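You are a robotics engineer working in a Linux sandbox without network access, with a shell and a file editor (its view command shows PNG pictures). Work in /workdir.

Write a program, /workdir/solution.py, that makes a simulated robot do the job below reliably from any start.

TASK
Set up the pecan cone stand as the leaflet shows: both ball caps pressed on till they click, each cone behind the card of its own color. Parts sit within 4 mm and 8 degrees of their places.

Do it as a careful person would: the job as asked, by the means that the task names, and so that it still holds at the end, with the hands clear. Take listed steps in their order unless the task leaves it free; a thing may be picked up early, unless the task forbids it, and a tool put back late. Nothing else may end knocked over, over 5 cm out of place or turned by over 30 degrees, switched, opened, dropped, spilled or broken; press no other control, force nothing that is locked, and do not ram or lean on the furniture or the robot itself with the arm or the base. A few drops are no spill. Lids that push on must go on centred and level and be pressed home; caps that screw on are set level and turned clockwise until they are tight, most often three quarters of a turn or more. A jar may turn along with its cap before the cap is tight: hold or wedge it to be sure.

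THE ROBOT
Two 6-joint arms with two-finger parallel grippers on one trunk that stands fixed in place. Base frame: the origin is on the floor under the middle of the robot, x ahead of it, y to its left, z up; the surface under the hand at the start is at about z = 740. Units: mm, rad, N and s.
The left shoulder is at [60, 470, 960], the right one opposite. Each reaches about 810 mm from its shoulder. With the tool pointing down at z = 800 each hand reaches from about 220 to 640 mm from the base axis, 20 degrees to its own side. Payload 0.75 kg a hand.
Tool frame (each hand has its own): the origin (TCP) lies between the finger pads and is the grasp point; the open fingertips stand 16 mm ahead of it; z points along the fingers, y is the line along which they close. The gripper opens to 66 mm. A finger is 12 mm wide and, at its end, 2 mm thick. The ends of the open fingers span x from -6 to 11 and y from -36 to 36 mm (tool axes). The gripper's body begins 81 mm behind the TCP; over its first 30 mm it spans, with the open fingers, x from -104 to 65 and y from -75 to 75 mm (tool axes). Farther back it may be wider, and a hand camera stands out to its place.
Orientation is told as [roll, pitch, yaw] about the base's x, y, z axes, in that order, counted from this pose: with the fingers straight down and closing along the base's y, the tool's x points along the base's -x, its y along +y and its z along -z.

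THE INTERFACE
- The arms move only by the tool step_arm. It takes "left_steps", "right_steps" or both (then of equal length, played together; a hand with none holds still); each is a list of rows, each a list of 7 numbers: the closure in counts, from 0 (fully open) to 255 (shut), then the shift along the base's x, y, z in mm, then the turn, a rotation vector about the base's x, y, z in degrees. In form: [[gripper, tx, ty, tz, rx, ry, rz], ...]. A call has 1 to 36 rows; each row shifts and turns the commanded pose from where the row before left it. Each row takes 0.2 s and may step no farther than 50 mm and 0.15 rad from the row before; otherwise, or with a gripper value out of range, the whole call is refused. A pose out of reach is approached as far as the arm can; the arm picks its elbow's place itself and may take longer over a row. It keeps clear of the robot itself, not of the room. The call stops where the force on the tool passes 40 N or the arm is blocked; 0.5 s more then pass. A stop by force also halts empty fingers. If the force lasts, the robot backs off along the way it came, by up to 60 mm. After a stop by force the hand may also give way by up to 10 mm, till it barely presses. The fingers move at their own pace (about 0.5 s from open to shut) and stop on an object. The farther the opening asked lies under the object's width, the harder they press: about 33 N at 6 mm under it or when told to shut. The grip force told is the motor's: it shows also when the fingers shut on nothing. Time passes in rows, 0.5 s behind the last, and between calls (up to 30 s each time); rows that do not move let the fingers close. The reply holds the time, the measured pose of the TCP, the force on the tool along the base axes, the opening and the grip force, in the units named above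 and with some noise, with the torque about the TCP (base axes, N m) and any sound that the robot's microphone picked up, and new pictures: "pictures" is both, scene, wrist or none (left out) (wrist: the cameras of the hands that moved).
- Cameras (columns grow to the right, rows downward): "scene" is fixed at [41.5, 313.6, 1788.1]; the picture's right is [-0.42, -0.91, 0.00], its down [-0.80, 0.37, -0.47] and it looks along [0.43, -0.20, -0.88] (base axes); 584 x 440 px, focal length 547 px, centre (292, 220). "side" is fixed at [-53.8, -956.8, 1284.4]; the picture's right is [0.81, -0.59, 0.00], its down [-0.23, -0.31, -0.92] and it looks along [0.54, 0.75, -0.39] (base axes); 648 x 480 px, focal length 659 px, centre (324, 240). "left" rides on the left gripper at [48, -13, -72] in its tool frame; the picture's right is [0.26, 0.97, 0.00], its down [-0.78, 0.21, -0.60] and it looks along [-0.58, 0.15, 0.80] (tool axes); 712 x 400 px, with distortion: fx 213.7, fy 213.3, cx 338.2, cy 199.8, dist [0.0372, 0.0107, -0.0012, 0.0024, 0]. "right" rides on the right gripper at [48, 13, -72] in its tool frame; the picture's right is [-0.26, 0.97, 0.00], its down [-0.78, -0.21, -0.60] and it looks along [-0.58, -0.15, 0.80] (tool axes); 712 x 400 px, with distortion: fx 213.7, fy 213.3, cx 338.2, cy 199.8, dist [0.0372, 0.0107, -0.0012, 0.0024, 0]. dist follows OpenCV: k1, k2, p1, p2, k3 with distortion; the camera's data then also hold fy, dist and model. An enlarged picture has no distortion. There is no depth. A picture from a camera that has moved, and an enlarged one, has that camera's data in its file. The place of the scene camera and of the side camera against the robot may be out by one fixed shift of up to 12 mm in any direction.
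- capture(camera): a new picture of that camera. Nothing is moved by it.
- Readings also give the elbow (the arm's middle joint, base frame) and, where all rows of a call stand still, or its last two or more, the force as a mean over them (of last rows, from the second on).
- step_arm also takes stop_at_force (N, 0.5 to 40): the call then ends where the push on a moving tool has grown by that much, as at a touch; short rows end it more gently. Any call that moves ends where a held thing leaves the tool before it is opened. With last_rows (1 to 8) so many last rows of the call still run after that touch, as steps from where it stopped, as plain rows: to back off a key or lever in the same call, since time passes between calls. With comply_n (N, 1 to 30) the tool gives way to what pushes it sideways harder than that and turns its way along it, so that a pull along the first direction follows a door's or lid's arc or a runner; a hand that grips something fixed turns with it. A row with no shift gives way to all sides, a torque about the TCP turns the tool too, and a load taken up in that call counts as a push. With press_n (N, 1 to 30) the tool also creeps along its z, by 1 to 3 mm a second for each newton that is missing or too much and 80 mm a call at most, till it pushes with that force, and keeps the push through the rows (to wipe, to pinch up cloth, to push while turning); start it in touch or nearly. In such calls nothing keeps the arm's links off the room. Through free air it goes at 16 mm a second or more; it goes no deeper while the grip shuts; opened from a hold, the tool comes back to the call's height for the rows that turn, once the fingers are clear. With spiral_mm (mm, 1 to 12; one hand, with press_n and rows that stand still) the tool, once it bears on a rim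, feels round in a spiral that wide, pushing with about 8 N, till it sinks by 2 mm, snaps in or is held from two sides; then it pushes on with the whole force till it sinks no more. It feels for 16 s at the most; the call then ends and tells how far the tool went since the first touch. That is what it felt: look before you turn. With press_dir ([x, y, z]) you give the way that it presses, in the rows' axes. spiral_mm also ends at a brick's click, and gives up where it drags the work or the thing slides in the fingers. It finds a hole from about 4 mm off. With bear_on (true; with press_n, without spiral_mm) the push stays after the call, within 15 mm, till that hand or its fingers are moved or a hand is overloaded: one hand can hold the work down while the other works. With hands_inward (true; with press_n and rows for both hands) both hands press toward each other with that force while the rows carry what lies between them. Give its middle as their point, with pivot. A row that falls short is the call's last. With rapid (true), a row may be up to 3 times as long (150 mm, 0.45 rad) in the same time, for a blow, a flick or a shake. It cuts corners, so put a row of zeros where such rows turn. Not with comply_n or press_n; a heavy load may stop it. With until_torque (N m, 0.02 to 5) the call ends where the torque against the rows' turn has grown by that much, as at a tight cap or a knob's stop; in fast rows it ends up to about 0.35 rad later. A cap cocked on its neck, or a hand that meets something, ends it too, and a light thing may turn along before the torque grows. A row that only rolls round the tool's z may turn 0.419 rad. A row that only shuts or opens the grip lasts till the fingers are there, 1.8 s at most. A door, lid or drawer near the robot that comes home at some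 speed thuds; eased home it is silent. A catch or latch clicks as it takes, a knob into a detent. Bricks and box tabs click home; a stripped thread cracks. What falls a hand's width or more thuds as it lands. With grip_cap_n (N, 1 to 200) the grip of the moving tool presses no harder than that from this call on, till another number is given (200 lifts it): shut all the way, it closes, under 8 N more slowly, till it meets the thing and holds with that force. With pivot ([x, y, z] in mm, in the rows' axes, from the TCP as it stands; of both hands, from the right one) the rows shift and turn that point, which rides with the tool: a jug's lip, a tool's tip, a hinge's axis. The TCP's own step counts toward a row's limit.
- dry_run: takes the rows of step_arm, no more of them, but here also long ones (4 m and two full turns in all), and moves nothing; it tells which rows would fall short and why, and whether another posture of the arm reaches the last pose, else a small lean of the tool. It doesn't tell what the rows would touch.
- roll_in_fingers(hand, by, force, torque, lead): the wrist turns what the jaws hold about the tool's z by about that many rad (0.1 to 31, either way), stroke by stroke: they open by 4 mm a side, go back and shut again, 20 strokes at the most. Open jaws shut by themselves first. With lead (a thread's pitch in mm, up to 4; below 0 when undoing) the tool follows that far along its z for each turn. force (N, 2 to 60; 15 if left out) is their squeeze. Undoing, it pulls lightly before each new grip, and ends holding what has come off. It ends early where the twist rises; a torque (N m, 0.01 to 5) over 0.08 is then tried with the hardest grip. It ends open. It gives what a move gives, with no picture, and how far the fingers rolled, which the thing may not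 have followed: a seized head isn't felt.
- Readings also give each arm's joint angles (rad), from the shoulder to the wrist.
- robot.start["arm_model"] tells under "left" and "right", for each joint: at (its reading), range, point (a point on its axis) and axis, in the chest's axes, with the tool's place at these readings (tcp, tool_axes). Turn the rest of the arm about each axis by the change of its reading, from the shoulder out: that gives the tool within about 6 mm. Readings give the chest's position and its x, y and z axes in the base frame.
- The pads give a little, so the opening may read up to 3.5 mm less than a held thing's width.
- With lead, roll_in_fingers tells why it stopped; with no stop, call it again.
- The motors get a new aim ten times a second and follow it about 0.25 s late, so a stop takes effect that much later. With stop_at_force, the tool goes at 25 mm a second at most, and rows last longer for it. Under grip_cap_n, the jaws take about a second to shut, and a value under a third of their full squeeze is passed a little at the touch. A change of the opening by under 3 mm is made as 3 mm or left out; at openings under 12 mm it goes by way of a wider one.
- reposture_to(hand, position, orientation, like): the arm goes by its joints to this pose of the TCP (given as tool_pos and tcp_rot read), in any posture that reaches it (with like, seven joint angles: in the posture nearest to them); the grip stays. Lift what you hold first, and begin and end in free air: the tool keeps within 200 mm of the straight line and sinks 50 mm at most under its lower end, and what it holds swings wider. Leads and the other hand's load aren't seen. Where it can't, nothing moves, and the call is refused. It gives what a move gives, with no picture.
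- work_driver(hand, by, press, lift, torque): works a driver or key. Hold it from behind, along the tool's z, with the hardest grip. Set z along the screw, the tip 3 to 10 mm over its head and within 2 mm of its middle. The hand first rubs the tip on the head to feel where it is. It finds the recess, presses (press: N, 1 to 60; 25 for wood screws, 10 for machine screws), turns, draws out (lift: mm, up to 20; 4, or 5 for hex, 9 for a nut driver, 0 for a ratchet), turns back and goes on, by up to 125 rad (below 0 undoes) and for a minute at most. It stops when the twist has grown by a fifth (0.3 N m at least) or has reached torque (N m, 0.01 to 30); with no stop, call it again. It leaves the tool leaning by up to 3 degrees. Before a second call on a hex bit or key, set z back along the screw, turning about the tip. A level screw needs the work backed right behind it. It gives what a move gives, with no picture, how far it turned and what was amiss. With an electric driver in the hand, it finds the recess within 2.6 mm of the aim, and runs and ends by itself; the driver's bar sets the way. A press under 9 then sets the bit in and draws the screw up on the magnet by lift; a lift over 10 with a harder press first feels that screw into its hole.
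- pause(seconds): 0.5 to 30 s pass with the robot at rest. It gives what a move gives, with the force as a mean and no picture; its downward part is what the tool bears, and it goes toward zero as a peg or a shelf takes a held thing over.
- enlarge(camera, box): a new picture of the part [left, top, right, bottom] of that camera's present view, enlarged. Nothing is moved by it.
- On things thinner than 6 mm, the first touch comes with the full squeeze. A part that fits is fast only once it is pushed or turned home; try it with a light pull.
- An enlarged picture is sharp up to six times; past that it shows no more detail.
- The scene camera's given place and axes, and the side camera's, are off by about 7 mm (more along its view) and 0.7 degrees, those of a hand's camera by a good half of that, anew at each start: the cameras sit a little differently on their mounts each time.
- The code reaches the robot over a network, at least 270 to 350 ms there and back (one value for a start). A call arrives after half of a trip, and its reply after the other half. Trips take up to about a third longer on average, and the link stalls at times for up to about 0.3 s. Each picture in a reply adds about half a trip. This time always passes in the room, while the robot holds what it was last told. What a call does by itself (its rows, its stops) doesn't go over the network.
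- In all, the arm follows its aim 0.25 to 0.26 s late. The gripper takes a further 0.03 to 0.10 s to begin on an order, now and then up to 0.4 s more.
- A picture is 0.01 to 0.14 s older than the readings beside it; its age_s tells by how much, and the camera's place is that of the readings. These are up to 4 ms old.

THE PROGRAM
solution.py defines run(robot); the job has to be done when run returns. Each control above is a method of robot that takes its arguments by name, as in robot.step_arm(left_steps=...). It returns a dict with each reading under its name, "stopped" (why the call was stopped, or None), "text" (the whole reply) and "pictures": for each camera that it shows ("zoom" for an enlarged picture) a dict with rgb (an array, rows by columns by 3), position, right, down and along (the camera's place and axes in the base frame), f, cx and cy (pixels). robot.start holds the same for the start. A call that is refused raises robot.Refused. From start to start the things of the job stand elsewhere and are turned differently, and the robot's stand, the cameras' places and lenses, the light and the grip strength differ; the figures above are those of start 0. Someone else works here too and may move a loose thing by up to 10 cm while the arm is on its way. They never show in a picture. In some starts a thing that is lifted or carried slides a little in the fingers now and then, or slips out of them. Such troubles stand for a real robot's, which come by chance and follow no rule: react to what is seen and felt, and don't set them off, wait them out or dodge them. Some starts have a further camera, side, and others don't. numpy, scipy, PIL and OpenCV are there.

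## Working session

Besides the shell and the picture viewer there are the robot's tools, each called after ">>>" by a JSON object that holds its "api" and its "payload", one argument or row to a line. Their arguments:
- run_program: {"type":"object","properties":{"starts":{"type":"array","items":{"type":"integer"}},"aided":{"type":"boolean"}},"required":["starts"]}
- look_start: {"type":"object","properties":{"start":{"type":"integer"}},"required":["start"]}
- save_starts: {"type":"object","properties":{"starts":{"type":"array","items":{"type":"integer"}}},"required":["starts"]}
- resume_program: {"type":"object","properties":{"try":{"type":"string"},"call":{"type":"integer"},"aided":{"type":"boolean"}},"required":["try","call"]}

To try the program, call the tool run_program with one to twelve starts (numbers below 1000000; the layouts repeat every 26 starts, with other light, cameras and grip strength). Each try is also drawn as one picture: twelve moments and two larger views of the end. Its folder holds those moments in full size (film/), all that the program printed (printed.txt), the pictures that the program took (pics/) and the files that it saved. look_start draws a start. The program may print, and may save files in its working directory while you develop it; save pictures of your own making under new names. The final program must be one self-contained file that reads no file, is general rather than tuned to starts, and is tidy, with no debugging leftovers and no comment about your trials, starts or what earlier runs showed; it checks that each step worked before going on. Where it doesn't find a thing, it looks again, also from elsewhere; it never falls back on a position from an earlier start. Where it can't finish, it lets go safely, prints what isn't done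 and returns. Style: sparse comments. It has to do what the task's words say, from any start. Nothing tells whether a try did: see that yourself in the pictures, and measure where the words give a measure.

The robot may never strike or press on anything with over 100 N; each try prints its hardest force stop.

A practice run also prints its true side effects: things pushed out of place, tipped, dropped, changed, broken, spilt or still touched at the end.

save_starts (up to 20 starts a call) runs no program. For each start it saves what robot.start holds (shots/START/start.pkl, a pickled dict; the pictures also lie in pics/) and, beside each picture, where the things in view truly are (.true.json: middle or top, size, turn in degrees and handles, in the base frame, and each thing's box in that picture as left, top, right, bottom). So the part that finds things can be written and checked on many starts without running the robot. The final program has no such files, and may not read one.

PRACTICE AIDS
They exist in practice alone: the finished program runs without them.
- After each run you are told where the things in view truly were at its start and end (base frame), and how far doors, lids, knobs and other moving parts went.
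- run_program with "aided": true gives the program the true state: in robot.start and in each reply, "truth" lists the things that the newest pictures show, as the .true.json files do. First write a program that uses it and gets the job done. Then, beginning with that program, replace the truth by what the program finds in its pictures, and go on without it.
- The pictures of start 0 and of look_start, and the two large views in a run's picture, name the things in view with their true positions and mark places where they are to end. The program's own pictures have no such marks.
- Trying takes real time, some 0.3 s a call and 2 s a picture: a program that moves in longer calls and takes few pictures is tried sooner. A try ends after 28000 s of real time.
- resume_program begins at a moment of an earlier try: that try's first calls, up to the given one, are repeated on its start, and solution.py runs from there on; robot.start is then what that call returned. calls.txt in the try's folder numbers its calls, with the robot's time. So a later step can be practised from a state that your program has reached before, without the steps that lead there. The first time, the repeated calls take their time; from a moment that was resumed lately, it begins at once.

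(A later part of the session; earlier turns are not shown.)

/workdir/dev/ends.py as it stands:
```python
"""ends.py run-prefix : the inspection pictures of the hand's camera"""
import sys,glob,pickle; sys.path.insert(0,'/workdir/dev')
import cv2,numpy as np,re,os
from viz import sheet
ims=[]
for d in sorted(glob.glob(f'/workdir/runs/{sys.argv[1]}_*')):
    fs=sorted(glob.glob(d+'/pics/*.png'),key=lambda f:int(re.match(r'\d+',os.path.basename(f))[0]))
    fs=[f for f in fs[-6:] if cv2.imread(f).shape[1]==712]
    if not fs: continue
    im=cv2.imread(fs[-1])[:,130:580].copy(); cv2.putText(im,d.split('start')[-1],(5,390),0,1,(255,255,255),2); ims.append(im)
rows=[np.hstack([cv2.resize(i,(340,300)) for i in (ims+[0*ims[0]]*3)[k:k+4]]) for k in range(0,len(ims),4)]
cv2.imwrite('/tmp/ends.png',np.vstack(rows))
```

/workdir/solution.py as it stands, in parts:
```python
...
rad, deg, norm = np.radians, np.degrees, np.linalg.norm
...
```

>>> {"api": "run_program", "payload": {
  "starts": [169003,208001,210602,213204,215806,218407,221010,223612,226213,228817,231421]
}}

```text
start 169003: the program ran to its end; ended at 2069 s after 977 calls; force stops 0; side effects: none; picture: runs/048_start169003/film.png
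truly, at the start (base frame, mm): stand base middle [582.0, -6.0, 748.0], turned -179.0 degrees; end board middle [470.0, -158.0, 812.0], turned -95.0 degrees; cone shelf middle [309.0, 26.0, 745.0], turned -85.0 degrees; sign post middle [502.0, -262.0, 788.0], turned -95.0 degrees; end board middle [465.0, -208.0, 812.0], turned -95.0 degrees; cone shelf middle [397.0, 28.0, 745.0], turned -88.0 degrees; sign post middle [419.0, -254.0, 788.0], turned -95.0 degrees; sign board middle [698.0, -206.0, 762.0], turned -168.0 degrees; red pecan cone middle [405.0, 255.0, 753.0], turned -90.0 degrees; red pecan cone middle [565.0, 331.0, 753.0], turned -90.0 degrees; red flavor card middle [459.0, -322.0, 766.0], turned -95.0 degrees; green pecan cone middle [405.0, 331.0, 753.0], turned -90.0 degrees; green pecan cone middle [565.0, 407.0, 753.0], turned -90.0 degrees; green flavor card middle [506.0, -327.0, 766.0], turned -95.0 degrees; blue pecan cone middle [405.0, 407.0, 753.0], turned -90.0 degrees; blue pecan cone middle [565.0, 255.0, 753.0], turned -90.0 degrees
truly, at the end (base frame, mm): stand base middle [405.0, 28.0, 748.0], turned -29.0 degrees; end board middle [510.0, -14.0, 812.0], turned -29.0 degrees; cone shelf middle [429.0, 71.0, 861.0], turned -29.0 degrees; sign post middle [527.0, 18.0, 908.0], turned -147.0 degrees; end board middle [313.0, 94.0, 812.0], turned -29.0 degrees; cone shelf middle [394.0, 10.0, 833.0], turned -29.0 degrees; sign post middle [331.0, 126.0, 908.0], turned -119.0 degrees; sign board middle [428.0, 71.0, 959.0], turned -29.0 degrees; red pecan cone middle [369.0, 104.0, 853.0], turned -97.0 degrees; red pecan cone middle [334.0, 42.0, 826.0], turned -99.0 degrees; red flavor card middle [311.0, -2.0, 766.0], turned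 -29.0 degrees; green pecan cone middle [429.0, 71.0, 853.0], turned -74.0 degrees; green pecan cone middle [393.0, 8.0, 826.0], turned -96.0 degrees; green flavor card middle [370.0, -36.0, 766.0], turned -29.0 degrees; blue pecan cone middle [488.0, 38.0, 853.0], turned -97.0 degrees; blue pecan cone middle [453.0, -23.0, 826.0], turned -94.0 degrees
the shelf isn't where it was; looking again
the shelf slipped out of the left hand; looking again
the stand is set up

start 208001: the program ran to its end; ended at 3538 s after 1685 calls; force stops 0; side effects: none; picture: runs/048_start208001/film.png
truly, at the start (base frame, mm): stand base middle [558.0, 71.0, 748.0], turned -90.0 degrees; end board middle [506.0, -129.0, 812.0], turned -90.0 degrees; cone shelf middle [290.0, 131.0, 745.0], turned -91.0 degrees; sign post middle [548.0, -229.0, 788.0], turned -90.0 degrees; end board middle [506.0, -179.0, 812.0], turned -90.0 degrees; cone shelf middle [400.0, 61.0, 745.0], turned -88.0 degrees; sign post middle [464.0, -230.0, 788.0], turned -90.0 degrees; sign board middle [754.0, -259.0, 762.0], turned -35.0 degrees; red pecan cone middle [405.0, 255.0, 753.0], turned -90.0 degrees; red pecan cone middle [565.0, 331.0, 753.0], turned -90.0 degrees; red flavor card middle [510.0, -293.0, 766.0], turned -90.0 degrees; green pecan cone middle [405.0, 331.0, 753.0], turned -90.0 degrees; green pecan cone middle [565.0, 407.0, 753.0], turned -90.0 degrees; green flavor card middle [558.0, -293.0, 766.0], turned -90.0 degrees; blue pecan cone middle [405.0, 407.0, 753.0], turned -90.0 degrees; blue pecan cone middle [565.0, 255.0, 753.0], turned -90.0 degrees
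truly, at the end (base frame, mm): stand base middle [393.0, 51.0, 748.0], turned -22.0 degrees; end board middle [503.0, 23.0, 812.0], turned -22.0 degrees; cone shelf middle [412.0, 98.0, 861.0], turned -21.0 degrees; sign post middle [516.0, 56.0, 908.0], turned -127.0 degrees; end board middle [294.0, 105.0, 812.0], turned -22.0 degrees; cone shelf middle [384.0, 31.0, 833.0], turned -22.0 degrees; sign post middle [308.0, 139.0, 908.0], turned -112.0 degrees; sign board middle [411.0, 97.0, 959.0], turned 158.0 degrees; red pecan cone middle [349.0, 122.0, 853.0], turned -66.0 degrees; red pecan cone middle [321.0, 56.0, 826.0], turned -92.0 degrees; red flavor card middle [111.0, -150.0, 47.0], turned 36.0 degrees; green pecan cone middle [412.0, 98.0, 853.0], turned -112.0 degrees; green pecan cone middle [384.0, 31.0, 826.0], turned -87.0 degrees; green flavor card middle [367.0, -16.0, 766.0], turned -21.0 degrees; blue pecan cone middle [475.0, 73.0, 853.0], turned -178.0 degrees; blue pecan cone middle [448.0, 6.0, 826.0], turned -86.0 degrees
the shelf slipped out of the left hand; looking again
the green cone isn't where it was; looking again
the red card slipped out of the right hand; looking again
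the red card isn't to be found; looking again
the red card isn't to be found; looking again
no part can be got to the place of the red card; looking again
no part can be got to the place of the red card; looking again
no part can be got to the place of the red card; looking again
no part can be got to the place of the red card; looking again
no part can be got to the place of the red card; looking again
no part can be got to the place of the red card; looking again
giving up: no part can be got to the place of the red card
not done: red card

start 210602: the program ran to its end; ended at 1666 s after 780 calls; force stops 0; side effects: none; picture: runs/048_start210602/film.png
truly, at the start (base frame, mm): stand base middle [540.0, 7.0, 748.0], turned -91.0 degrees; end board middle [462.0, -173.0, 812.0], turned -88.0 degrees; cone shelf middle [301.0, 77.0, 745.0], turned -82.0 degrees; sign post middle [507.0, -271.0, 788.0], turned -88.0 degrees; end board middle [463.0, -223.0, 812.0], turned -88.0 degrees; cone shelf middle [402.0, 55.0, 745.0], turned -88.0 degrees; sign post middle [423.0, -274.0, 788.0], turned -88.0 degrees; sign board middle [735.0, -232.0, 762.0], turned -14.0 degrees; red pecan cone middle [405.0, 255.0, 753.0], turned -90.0 degrees; red pecan cone middle [565.0, 331.0, 753.0], turned -90.0 degrees; red flavor card middle [471.0, -337.0, 766.0], turned -88.0 degrees; green pecan cone middle [405.0, 331.0, 753.0], turned -90.0 degrees; green pecan cone middle [565.0, 407.0, 753.0], turned -90.0 degrees; green flavor card middle [519.0, -335.0, 766.0], turned -88.0 degrees; blue pecan cone middle [405.0, 407.0, 753.0], turned -90.0 degrees; blue pecan cone middle [565.0, 255.0, 753.0], turned -90.0 degrees
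truly, at the end (base frame, mm): stand base middle [404.0, 19.0, 748.0], turned -32.0 degrees; end board middle [317.0, 91.0, 812.0], turned -33.0 degrees; cone shelf middle [431.0, 61.0, 861.0], turned -32.0 degrees; sign post middle [526.0, 2.0, 908.0], turned -167.0 degrees; end board middle [507.0, -29.0, 812.0], turned -32.0 degrees; cone shelf middle [392.0, 1.0, 833.0], turned -32.0 degrees; sign post middle [336.0, 121.0, 908.0], turned -107.0 degrees; sign board middle [430.0, 61.0, 959.0], turned 148.0 degrees; red pecan cone middle [373.0, 97.0, 853.0], turned -77.0 degrees; red pecan cone middle [335.0, 37.0, 826.0], turned -105.0 degrees; red flavor card middle [307.0, -7.0, 766.0], turned -32.0 degrees; green pecan cone middle [431.0, 62.0, 854.0], turned 173.0 degrees; green pecan cone middle [392.0, 1.0, 825.0], turned -77.0 degrees; green flavor card middle [366.0, -42.0, 766.0], turned -32.0 degrees; blue pecan cone middle [489.0, 26.0, 854.0], turned 174.0 degrees; blue pecan cone middle [450.0, -35.0, 826.0], turned -95.0 degrees
the stand is set up

start 213204: the program ran to its end; ended at 1845 s after 879 calls; force stops 0; side effects: none; picture: runs/048_start213204/film.png
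truly, at the start (base frame, mm): stand base middle [618.0, 105.0, 748.0], turned 82.0 degrees; end board middle [525.0, -98.0, 812.0], turned -90.0 degrees; cone shelf middle [357.0, 64.0, 745.0], turned -91.0 degrees; sign post middle [567.0, -198.0, 788.0], turned -90.0 degrees; end board middle [525.0, -148.0, 812.0], turned -90.0 degrees; cone shelf middle [447.0, 73.0, 745.0], turned -92.0 degrees; sign post middle [483.0, -198.0, 788.0], turned -90.0 degrees; sign board middle [741.0, -195.0, 762.0], turned 68.0 degrees; red pecan cone middle [455.0, 305.0, 753.0], turned -90.0 degrees; red pecan cone middle [615.0, 381.0, 753.0], turned -90.0 degrees; red flavor card middle [529.0, -262.0, 766.0], turned -90.0 degrees; green pecan cone middle [455.0, 381.0, 753.0], turned -90.0 degrees; green pecan cone middle [615.0, 457.0, 753.0], turned -90.0 degrees; green flavor card middle [577.0, -262.0, 766.0], turned -90.0 degrees; blue pecan cone middle [455.0, 457.0, 753.0], turned -90.0 degrees; blue pecan cone middle [615.0, 305.0, 753.0], turned -90.0 degrees
truly, at the end (base frame, mm): stand base middle [424.0, 62.0, 748.0], turned -9.0 degrees; end board middle [537.0, 60.0, 812.0], turned -9.0 degrees; cone shelf middle [432.0, 112.0, 861.0], turned -9.0 degrees; sign post middle [543.0, 95.0, 908.0], turned -9.0 degrees; end board middle [315.0, 93.0, 812.0], turned -9.0 degrees; cone shelf middle [420.0, 41.0, 833.0], turned -9.0 degrees; sign post middle [321.0, 129.0, 908.0], turned -137.0 degrees; sign board middle [431.0, 112.0, 959.0], turned 171.0 degrees; red pecan cone middle [365.0, 122.0, 854.0], turned -80.0 degrees; red pecan cone middle [353.0, 51.0, 826.0], turned -80.0 degrees; red flavor card middle [346.0, 2.0, 766.0], turned -9.0 degrees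; green pecan cone middle [432.0, 112.0, 854.0], turned -78.0 degrees; green pecan cone middle [420.0, 41.0, 825.0], turned -54.0 degrees; green flavor card middle [413.0, -8.0, 766.0], turned -9.0 degrees; blue pecan cone middle [499.0, 101.0, 854.0], turned -78.0 degrees; blue pecan cone middle [487.0, 31.0, 826.0], turned -74.0 degrees
the red cone slipped out of the left hand; looking again
the blue cone slipped out of the left hand; looking again
the stand is set up

start 215806: the program ran to its end; ended at 1628 s after 787 calls; force stops 0; side effects: none; picture: runs/048_start215806/film.png
truly, at the start (base frame, mm): stand base middle [572.0, 95.0, 748.0], turned -92.0 degrees; end board middle [476.0, -117.0, 812.0], turned -90.0 degrees; cone shelf middle [298.0, 83.0, 745.0], turned -88.0 degrees; sign post middle [517.0, -217.0, 788.0], turned -90.0 degrees; end board middle [475.0, -167.0, 812.0], turned -90.0 degrees; cone shelf middle [403.0, 88.0, 745.0], turned -100.0 degrees; sign post middle [433.0, -216.0, 788.0], turned -90.0 degrees; sign board middle [596.0, -265.0, 762.0], turned 88.0 degrees; red pecan cone middle [405.0, 305.0, 753.0], turned -90.0 degrees; red pecan cone middle [565.0, 381.0, 753.0], turned -90.0 degrees; red flavor card middle [479.0, -281.0, 766.0], turned -90.0 degrees; green pecan cone middle [405.0, 381.0, 753.0], turned -90.0 degrees; green pecan cone middle [565.0, 457.0, 753.0], turned -90.0 degrees; green flavor card middle [527.0, -281.0, 766.0], turned -90.0 degrees; blue pecan cone middle [405.0, 457.0, 753.0], turned -90.0 degrees; blue pecan cone middle [565.0, 305.0, 753.0], turned -90.0 degrees
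truly, at the end (base frame, mm): stand base middle [393.0, 50.0, 748.0], turned -12.0 degrees; end board middle [506.0, 41.0, 812.0], turned -12.0 degrees; cone shelf middle [403.0, 101.0, 861.0], turned 168.0 degrees; sign post middle [513.0, 77.0, 908.0], turned -148.0 degrees; end board middle [286.0, 88.0, 812.0], turned -12.0 degrees; cone shelf middle [388.0, 29.0, 833.0], turned -12.0 degrees; sign post middle [294.0, 123.0, 908.0], turned -117.0 degrees; sign board middle [403.0, 101.0, 959.0], turned 168.0 degrees; red pecan cone middle [337.0, 115.0, 853.0], turned -57.0 degrees; red pecan cone middle [322.0, 43.0, 826.0], turned -81.0 degrees; red flavor card middle [311.0, -8.0, 766.0], turned -12.0 degrees; green pecan cone middle [404.0, 101.0, 854.0], turned -37.0 degrees; green pecan cone middle [388.0, 29.0, 825.0], turned -79.0 degrees; green flavor card middle [378.0, -20.0, 766.0], turned -12.0 degrees; blue pecan cone middle [470.0, 86.0, 853.0], turned -57.0 degrees; blue pecan cone middle [455.0, 15.0, 826.0], turned -76.0 degrees
the stand is set up

start 218407: the program ran to its end; ended at 1882 s after 886 calls; force stops 0; side effects: none; picture: runs/048_start218407/film.png
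truly, at the start (base frame, mm): stand base middle [581.0, 83.0, 748.0], turned 87.0 degrees; end board middle [455.0, -154.0, 812.0], turned -78.0 degrees; cone shelf middle [298.0, 25.0, 745.0], turned -95.0 degrees; sign post middle [517.0, -243.0, 788.0], turned -78.0 degrees; end board middle [465.0, -203.0, 812.0], turned -78.0 degrees; cone shelf middle [429.0, 32.0, 745.0], turned -89.0 degrees; sign post middle [435.0, -261.0, 788.0], turned -78.0 degrees; sign board middle [650.0, -251.0, 762.0], turned -87.0 degrees; red pecan cone middle [405.0, 255.0, 753.0], turned -90.0 degrees; red pecan cone middle [565.0, 331.0, 753.0], turned -90.0 degrees; red flavor card middle [494.0, -314.0, 766.0], turned -78.0 degrees; green pecan cone middle [405.0, 331.0, 753.0], turned -90.0 degrees; green pecan cone middle [565.0, 407.0, 753.0], turned -90.0 degrees; green flavor card middle [541.0, -303.0, 766.0], turned -78.0 degrees; blue pecan cone middle [405.0, 407.0, 753.0], turned -90.0 degrees; blue pecan cone middle [565.0, 255.0, 753.0], turned -90.0 degrees
truly, at the end (base frame, mm): stand base middle [396.0, 36.0, 748.0], turned -9.0 degrees; end board middle [509.0, 32.0, 812.0], turned -9.0 degrees; cone shelf middle [404.0, 85.0, 861.0], turned -9.0 degrees; sign post middle [515.0, 68.0, 908.0], turned -144.0 degrees; end board middle [287.0, 67.0, 812.0], turned -9.0 degrees; cone shelf middle [393.0, 15.0, 833.0], turned -9.0 degrees; sign post middle [293.0, 103.0, 908.0], turned -143.0 degrees; sign board middle [405.0, 84.0, 959.0], turned -9.0 degrees; red pecan cone middle [337.0, 96.0, 854.0], turned -79.0 degrees; red pecan cone middle [325.0, 25.0, 826.0], turned -82.0 degrees; red flavor card middle [318.0, -27.0, 766.0], turned -9.0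 degrees; green pecan cone middle [404.0, 85.0, 854.0], turned -79.0 degrees; green pecan cone middle [392.0, 15.0, 826.0], turned -72.0 degrees; green flavor card middle [384.0, -37.0, 766.0], turned -9.0 degrees; blue pecan cone middle [471.0, 74.0, 854.0], turned -161.0 degrees; blue pecan cone middle [459.0, 4.0, 826.0], turned -73.0 degrees
the shelf slipped out of the left hand; looking again
the stand is set up

start 221010: the program ran to its end; ended at 1722 s after 842 calls; force stops 0; side effects: none; picture: runs/048_start221010/film.png
truly, at the start (base frame, mm): stand base middle [569.0, 65.0, 748.0], turned -95.0 degrees; end board middle [475.0, -148.0, 812.0], turned -90.0 degrees; cone shelf middle [313.0, 33.0, 745.0], turned -90.0 degrees; sign post middle [517.0, -248.0, 788.0], turned -90.0 degrees; end board middle [475.0, -198.0, 812.0], turned -90.0 degrees; cone shelf middle [420.0, 36.0, 745.0], turned -88.0 degrees; sign post middle [433.0, -248.0, 788.0], turned -90.0 degrees; sign board middle [675.0, -232.0, 762.0], turned -43.0 degrees; red pecan cone middle [405.0, 255.0, 753.0], turned -90.0 degrees; red pecan cone middle [565.0, 331.0, 753.0], turned -90.0 degrees; red flavor card middle [479.0, -312.0, 766.0], turned -90.0 degrees; green pecan cone middle [405.0, 331.0, 753.0], turned -90.0 degrees; green pecan cone middle [565.0, 407.0, 753.0], turned -90.0 degrees; green flavor card middle [527.0, -312.0, 766.0], turned -90.0 degrees; blue pecan cone middle [405.0, 407.0, 753.0], turned -90.0 degrees; blue pecan cone middle [565.0, 255.0, 753.0], turned -90.0 degrees
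truly, at the end (base frame, mm): stand base middle [391.0, 16.0, 748.0], turned -15.0 degrees; end board middle [502.0, 0.0, 812.0], turned -16.0 degrees; cone shelf middle [404.0, 64.0, 861.0], turned -15.0 degrees; sign post middle [512.0, 34.0, 908.0], turned -136.0 degrees; end board middle [286.0, 60.0, 812.0], turned -15.0 degrees; cone shelf middle [384.0, -4.0, 833.0], turned -16.0 degrees; sign post middle [296.0, 94.0, 908.0], turned -121.0 degrees; sign board middle [403.0, 64.0, 959.0], turned 164.0 degrees; red pecan cone middle [338.0, 82.0, 853.0], turned -60.0 degrees; red pecan cone middle [319.0, 14.0, 826.0], turned -87.0 degrees; red flavor card middle [306.0, -37.0, 766.0], turned -15.0 degrees; green pecan cone middle [404.0, 64.0, 854.0], turned -85.0 degrees; green pecan cone middle [384.0, -4.0, 826.0], turned -80.0 degrees; green flavor card middle [371.0, -53.0, 766.0], turned -15.0 degrees; blue pecan cone middle [470.0, 46.0, 854.0], turned -171.0 degrees; blue pecan cone middle [449.0, -23.0, 826.0], turned -82.0 degrees
the stand is set up

start 223612: the program ran to its end; ended at 1861 s after 895 calls; force stops 0; side effects: none; picture: runs/048_start223612/film.png
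truly, at the start (base frame, mm): stand base middle [530.0, 69.0, 748.0], turned -93.0 degrees; end board middle [425.0, -132.0, 812.0], turned -86.0 degrees; cone shelf middle [245.0, -21.0, 745.0], turned -89.0 degrees; sign post middle [475.0, -229.0, 788.0], turned -86.0 degrees; end board middle [429.0, -182.0, 812.0], turned -86.0 degrees; cone shelf middle [345.0, 66.0, 745.0], turned -97.0 degrees; sign post middle [391.0, -235.0, 788.0], turned -86.0 degrees; sign board middle [663.0, -242.0, 762.0], turned 100.0 degrees; red pecan cone middle [355.0, 255.0, 753.0], turned -90.0 degrees; red pecan cone middle [515.0, 331.0, 753.0], turned -90.0 degrees; red flavor card middle [442.0, -295.0, 766.0], turned -86.0 degrees; green pecan cone middle [355.0, 331.0, 753.0], turned -90.0 degrees; green pecan cone middle [515.0, 407.0, 753.0], turned -90.0 degrees; green flavor card middle [489.0, -292.0, 766.0], turned -86.0 degrees; blue pecan cone middle [355.0, 407.0, 753.0], turned -90.0 degrees; blue pecan cone middle [515.0, 255.0, 753.0], turned -90.0 degrees
truly, at the end (base frame, mm): stand base middle [353.0, 54.0, 748.0], turned -23.0 degrees; end board middle [461.0, 24.0, 812.0], turned -23.0 degrees; cone shelf middle [343.0, 34.0, 833.0], turned -22.0 degrees; sign post middle [475.0, 57.0, 908.0], turned -143.0 degrees; end board middle [254.0, 110.0, 812.0], turned -23.0 degrees; cone shelf middle [372.0, 100.0, 861.0], turned 157.0 degrees; sign post middle [268.0, 143.0, 908.0], turned -128.0 degrees; sign board middle [371.0, 99.0, 959.0], turned 157.0 degrees; red pecan cone middle [309.0, 126.0, 853.0], turned -68.0 degrees; red pecan cone middle [280.0, 59.0, 826.0], turned -85.0 degrees; red flavor card middle [262.0, 14.0, 766.0], turned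 -23.0 degrees; green pecan cone middle [372.0, 100.0, 854.0], turned -93.0 degrees; green pecan cone middle [343.0, 34.0, 826.0], turned -86.0 degrees; green flavor card middle [325.0, -12.0, 766.0], turned -23.0 degrees; blue pecan cone middle [435.0, 73.0, 854.0], turned -178.0 degrees; blue pecan cone middle [406.0, 8.0, 826.0], turned -86.0 degrees
the shelf isn't where it was; looking again
the sign isn't where it was; looking again
the stand is set up

start 226213: the program ran to its end; ended at 1948 s after 939 calls; force stops 0; side effects: none; picture: runs/048_start226213/film.png
truly, at the start (base frame, mm): stand base middle [576.0, 28.0, 748.0], turned -90.0 degrees; end board middle [476.0, -148.0, 812.0], turned -88.0 degrees; cone shelf middle [302.0, 38.0, 745.0], turned -90.0 degrees; sign post middle [521.0, -247.0, 788.0], turned -88.0 degrees; end board middle [477.0, -198.0, 812.0], turned -88.0 degrees; cone shelf middle [422.0, 51.0, 745.0], turned -94.0 degrees; sign post middle [437.0, -249.0, 788.0], turned -88.0 degrees; sign board middle [640.0, -262.0, 762.0], turned -111.0 degrees; red pecan cone middle [405.0, 255.0, 753.0], turned -90.0 degrees; red pecan cone middle [565.0, 331.0, 753.0], turned -90.0 degrees; red flavor card middle [484.0, -312.0, 766.0], turned -88.0 degrees; green pecan cone middle [405.0, 331.0, 753.0], turned -90.0 degrees; green pecan cone middle [565.0, 407.0, 753.0], turned -90.0 degrees; green flavor card middle [532.0, -311.0, 766.0], turned -88.0 degrees; blue pecan cone middle [405.0, 407.0, 753.0], turned -90.0 degrees; blue pecan cone middle [565.0, 255.0, 753.0], turned -90.0 degrees
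truly, at the end (base frame, mm): stand base middle [425.0, 27.0, 748.0], turned -21.0 degrees; end board middle [536.0, 1.0, 812.0], turned -21.0 degrees; cone shelf middle [417.0, 8.0, 833.0], turned 159.0 degrees; sign post middle [548.0, 34.0, 908.0], turned -156.0 degrees; end board middle [326.0, 80.0, 812.0], turned -21.0 degrees; cone shelf middle [443.0, 73.0, 861.0], turned 159.0 degrees; sign post middle [339.0, 114.0, 908.0], turned -126.0 degrees; sign board middle [443.0, 73.0, 959.0], turned -21.0 degrees; red pecan cone middle [380.0, 97.0, 853.0], turned -88.0 degrees; red pecan cone middle [354.0, 32.0, 825.0], turned -66.0 degrees; red flavor card middle [337.0, -16.0, 766.0], turned -21.0 degrees; green pecan cone middle [443.0, 73.0, 853.0], turned -89.0 degrees; green pecan cone middle [417.0, 7.0, 826.0], turned -85.0 degrees; green flavor card middle [401.0, -40.0, 766.0], turned -21.0 degrees; blue pecan cone middle [507.0, 49.0, 853.0], turned -88.0 degrees; blue pecan cone middle [481.0, -16.0, 826.0], turned -85.0 degrees
the stand is set up

start 228817: the program ran to its end; ended at 1934 s after 916 calls; force stops 0; side effects: none; picture: runs/048_start228817/film.png
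truly, at the start (base frame, mm): stand base middle [587.0, 69.0, 748.0], turned -89.0 degrees; end board middle [510.0, -127.0, 812.0], turned -93.0 degrees; cone shelf middle [355.0, 57.0, 745.0], turned -82.0 degrees; sign post middle [548.0, -229.0, 788.0], turned -93.0 degrees; end board middle [508.0, -177.0, 812.0], turned -93.0 degrees; cone shelf middle [447.0, 60.0, 745.0], turned -89.0 degrees; sign post middle [464.0, -225.0, 788.0], turned -93.0 degrees; sign board middle [654.0, -263.0, 762.0], turned -92.0 degrees; red pecan cone middle [455.0, 255.0, 753.0], turned -90.0 degrees; red pecan cone middle [615.0, 331.0, 753.0], turned -90.0 degrees; red flavor card middle [507.0, -291.0, 766.0], turned -93.0 degrees; green pecan cone middle [455.0, 331.0, 753.0], turned -90.0 degrees; green pecan cone middle [615.0, 407.0, 753.0], turned -90.0 degrees; green flavor card middle [555.0, -294.0, 766.0], turned -93.0 degrees; blue pecan cone middle [455.0, 407.0, 753.0], turned -90.0 degrees; blue pecan cone middle [615.0, 255.0, 753.0], turned -90.0 degrees
truly, at the end (base frame, mm): stand base middle [443.0, 33.0, 748.0], turned -8.0 degrees; end board middle [556.0, 31.0, 812.0], turned -8.0 degrees; cone shelf middle [450.0, 82.0, 861.0], turned -8.0 degrees; sign post middle [561.0, 67.0, 908.0], turned -128.0 degrees; end board middle [334.0, 63.0, 812.0], turned -8.0 degrees; cone shelf middle [439.0, 12.0, 833.0], turned -8.0 degrees; sign post middle [339.0, 98.0, 908.0], turned -128.0 degrees; sign board middle [450.0, 82.0, 959.0], turned -8.0 degrees; red pecan cone middle [382.0, 92.0, 854.0], turned -79.0 degrees; red pecan cone middle [372.0, 21.0, 827.0], turned -68.0 degrees; red flavor card middle [366.0, -29.0, 766.0], turned -8.0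 degrees; green pecan cone middle [450.0, 82.0, 854.0], turned -73.0 degrees; green pecan cone middle [438.0, 11.0, 826.0], turned -73.0 degrees; green flavor card middle [433.0, -38.0, 766.0], turned -8.0 degrees; blue pecan cone middle [517.0, 73.0, 854.0], turned -78.0 degrees; blue pecan cone middle [506.0, 2.0, 826.0], turned -80.0 degrees
the fingers missed the cap; looking again
the stand is set up

start 231421: the program ran to its end; ended at 1745 s after 853 calls; force stops 0; side effects: none; picture: runs/048_start231421/film.png
truly, at the start (base frame, mm): stand base middle [541.0, 6.0, 748.0], turned -98.0 degrees; end board middle [460.0, -178.0, 812.0], turned -88.0 degrees; cone shelf middle [300.0, 69.0, 745.0], turned -86.0 degrees; sign post middle [505.0, -276.0, 788.0], turned -88.0 degrees; end board middle [462.0, -228.0, 812.0], turned -88.0 degrees; cone shelf middle [395.0, 50.0, 745.0], turned -90.0 degrees; sign post middle [421.0, -279.0, 788.0], turned -88.0 degrees; sign board middle [723.0, -189.0, 762.0], turned 6.0 degrees; red pecan cone middle [405.0, 255.0, 753.0], turned -90.0 degrees; red pecan cone middle [565.0, 331.0, 753.0], turned -90.0 degrees; red flavor card middle [469.0, -341.0, 766.0], turned -88.0 degrees; green pecan cone middle [405.0, 331.0, 753.0], turned -90.0 degrees; green pecan cone middle [565.0, 407.0, 753.0], turned -90.0 degrees; green flavor card middle [517.0, -340.0, 766.0], turned -88.0 degrees; blue pecan cone middle [405.0, 407.0, 753.0], turned -90.0 degrees; blue pecan cone middle [565.0, 255.0, 753.0], turned -90.0 degrees
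truly, at the end (base frame, mm): stand base middle [405.0, 23.0, 748.0], turned -40.0 degrees; end board middle [501.0, -38.0, 812.0], turned -40.0 degrees; cone shelf middle [437.0, 62.0, 861.0], turned -40.0 degrees; sign post middle [523.0, -10.0, 908.0], turned -115.0 degrees; end board middle [328.0, 105.0, 812.0], turned -40.0 degrees; cone shelf middle [391.0, 7.0, 833.0], turned -39.0 degrees; sign post middle [351.0, 133.0, 908.0], turned -99.0 degrees; sign board middle [436.0, 62.0, 959.0], turned 140.0 degrees; red pecan cone middle [385.0, 105.0, 853.0], turned -175.0 degrees; red pecan cone middle [338.0, 50.0, 826.0], turned -112.0 degrees; red flavor card middle [307.0, 11.0, 766.0], turned -40.0 degrees; green pecan cone middle [437.0, 62.0, 854.0], turned -64.0 degrees; green pecan cone middle [391.0, 6.0, 825.0], turned -84.0 degrees; green flavor card middle [360.0, -33.0, 766.0], turned -40.0 degrees; blue pecan cone middle [490.0, 18.0, 854.0], turned 166.0 degrees; blue pecan cone middle [444.0, -37.0, 825.0], turned -84.0 degrees
the fingers missed the cap; looking again
the stand is set up
```

```bash
cd /workdir; export OMP_NUM_THREADS=1 PYTHONPATH=$PYTHONPATH:/workdir/dev; python3 dev/ends.py 048; cmp solution.py /tmp/solution_048.py && echo same; cat > /tmp/meas48.py <<'E'
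import numpy as np
D={
169003:"405 28 -29|510 -14 313 94|429 71 394 10|527 18 331 126|428 71|369 104 334 42 429 71 393 8 488 38 453 -23|311 -2 370 -36",
210602:"404 19 -32.3|507 -29 317 91|431 61 392 1|526 2 336 121|430 61|373 97 335 37 431 62 392 1 489 26 450 -35|307 -7 366 -42",
213204:"424 62 -9|537 60 315 93|432 112 420 41|543 95 321 129|431 112|365 122 353 51 432 112 420 41 499 101 487 31|346 2 413 -8",
215806:"393 50 -12|506 41 286 88|403 101 388 29|513 77 294 123|403 101|337 115 322 43 404 101 388 29 470 86 455 15|311 -8 378 -20",
218407:"396 36 -9|509 32 287 67|404 85 393 15|515 68 293 103|405 84|337 96 325 25 404 85 392 15 471 74 459 4|318 -27 384 -37",
221010:"391 16 -15.4|502 0 286 60|404 64 384 -4|512 34 296 94|403 64|338 82 319 14 404 64 384 -4 470 46 449 -23|306 -37 371 -53",
223612:"353 54 -23|461 24 254 110|372 100 343 34|475 57 268 143|371 99|309 126 280 59 372 100 343 34 435 73 406 8|262 14 325 -12",
226213:"425 27 -21|536 1 326 80|443 73 417 8|548 34 339 114|443 73|380 97 354 32 443 73 417 7 507 49 481 -16|337 -16 401 -40",
228817:"443 33 -8|556 31 334 63|450 82 439 12|561 67 339 98|450 82|382 92 372 21 450 82 438 11 517 73 506 2|366 -29 433 -38",
231421:"405 23 -39.7|501 -38 328 105|437 62 391 7|523 -10 351 133|436 62|385 105 338 50 437 62 391 6 490 18 444 -37|307 11 360 -33"}
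A=[]
for s,t in D.items():
    v=[float(x) for x in t.replace('|',' ').split()]; a=np.radians(v[2]); R=np.array([[np.cos(a),-np.sin(a)],[np.sin(a),np.cos(a)]])
    A.append((np.array(v[3:]).reshape(-1,2)-v[:2])@R)
A=np.array(A); m=np.median(A,0); print(np.round(np.linalg.norm(A-m,axis=2).max(1),1))
E
python3 /tmp/meas48.py
```

```text
same
[1.7 1.6 1.3 2.5 2.3 1.4 2.1 1.7 1.5 1.2]
```

View /tmp/ends.png

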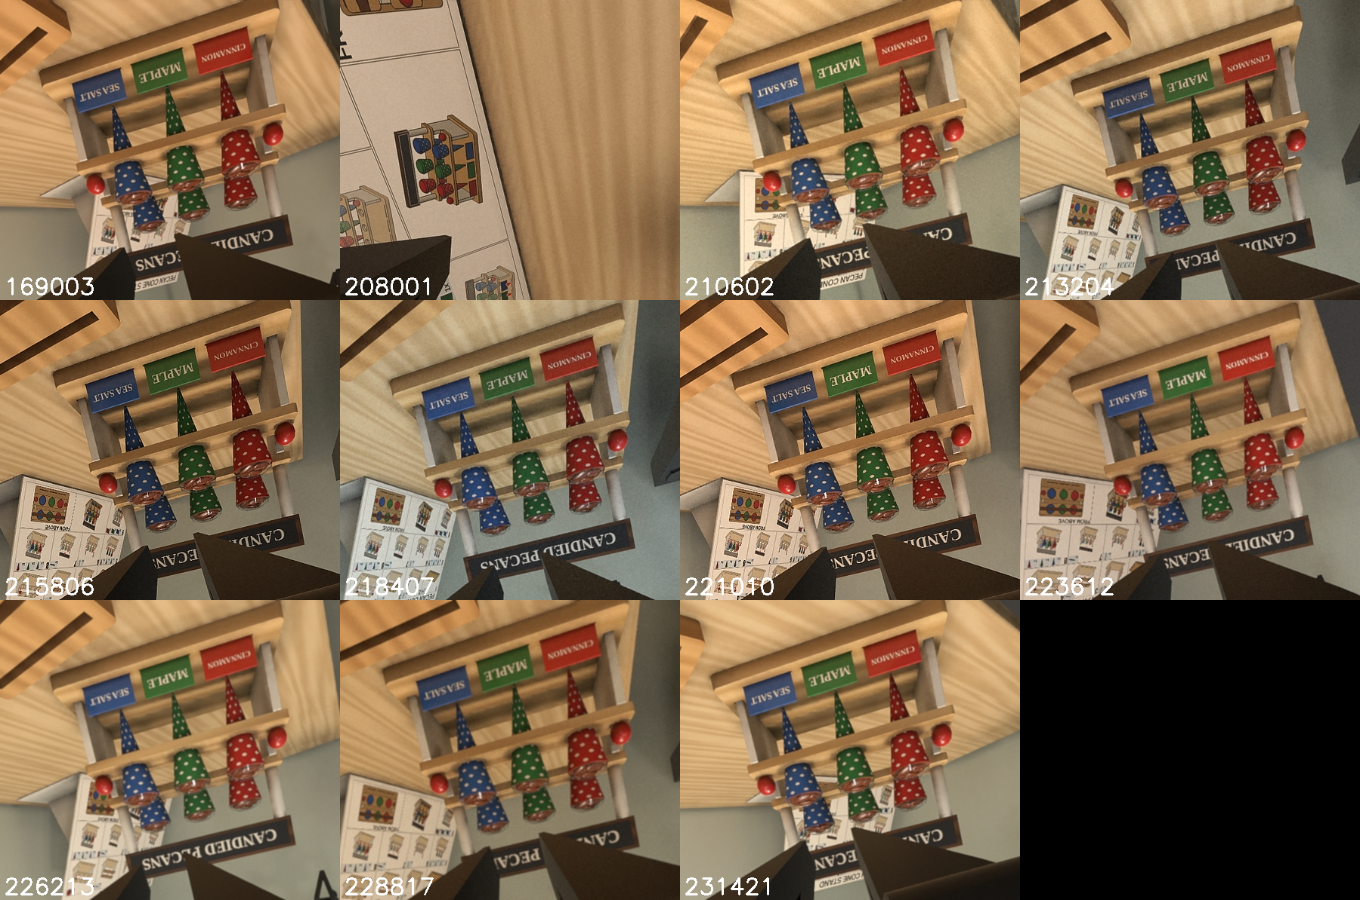

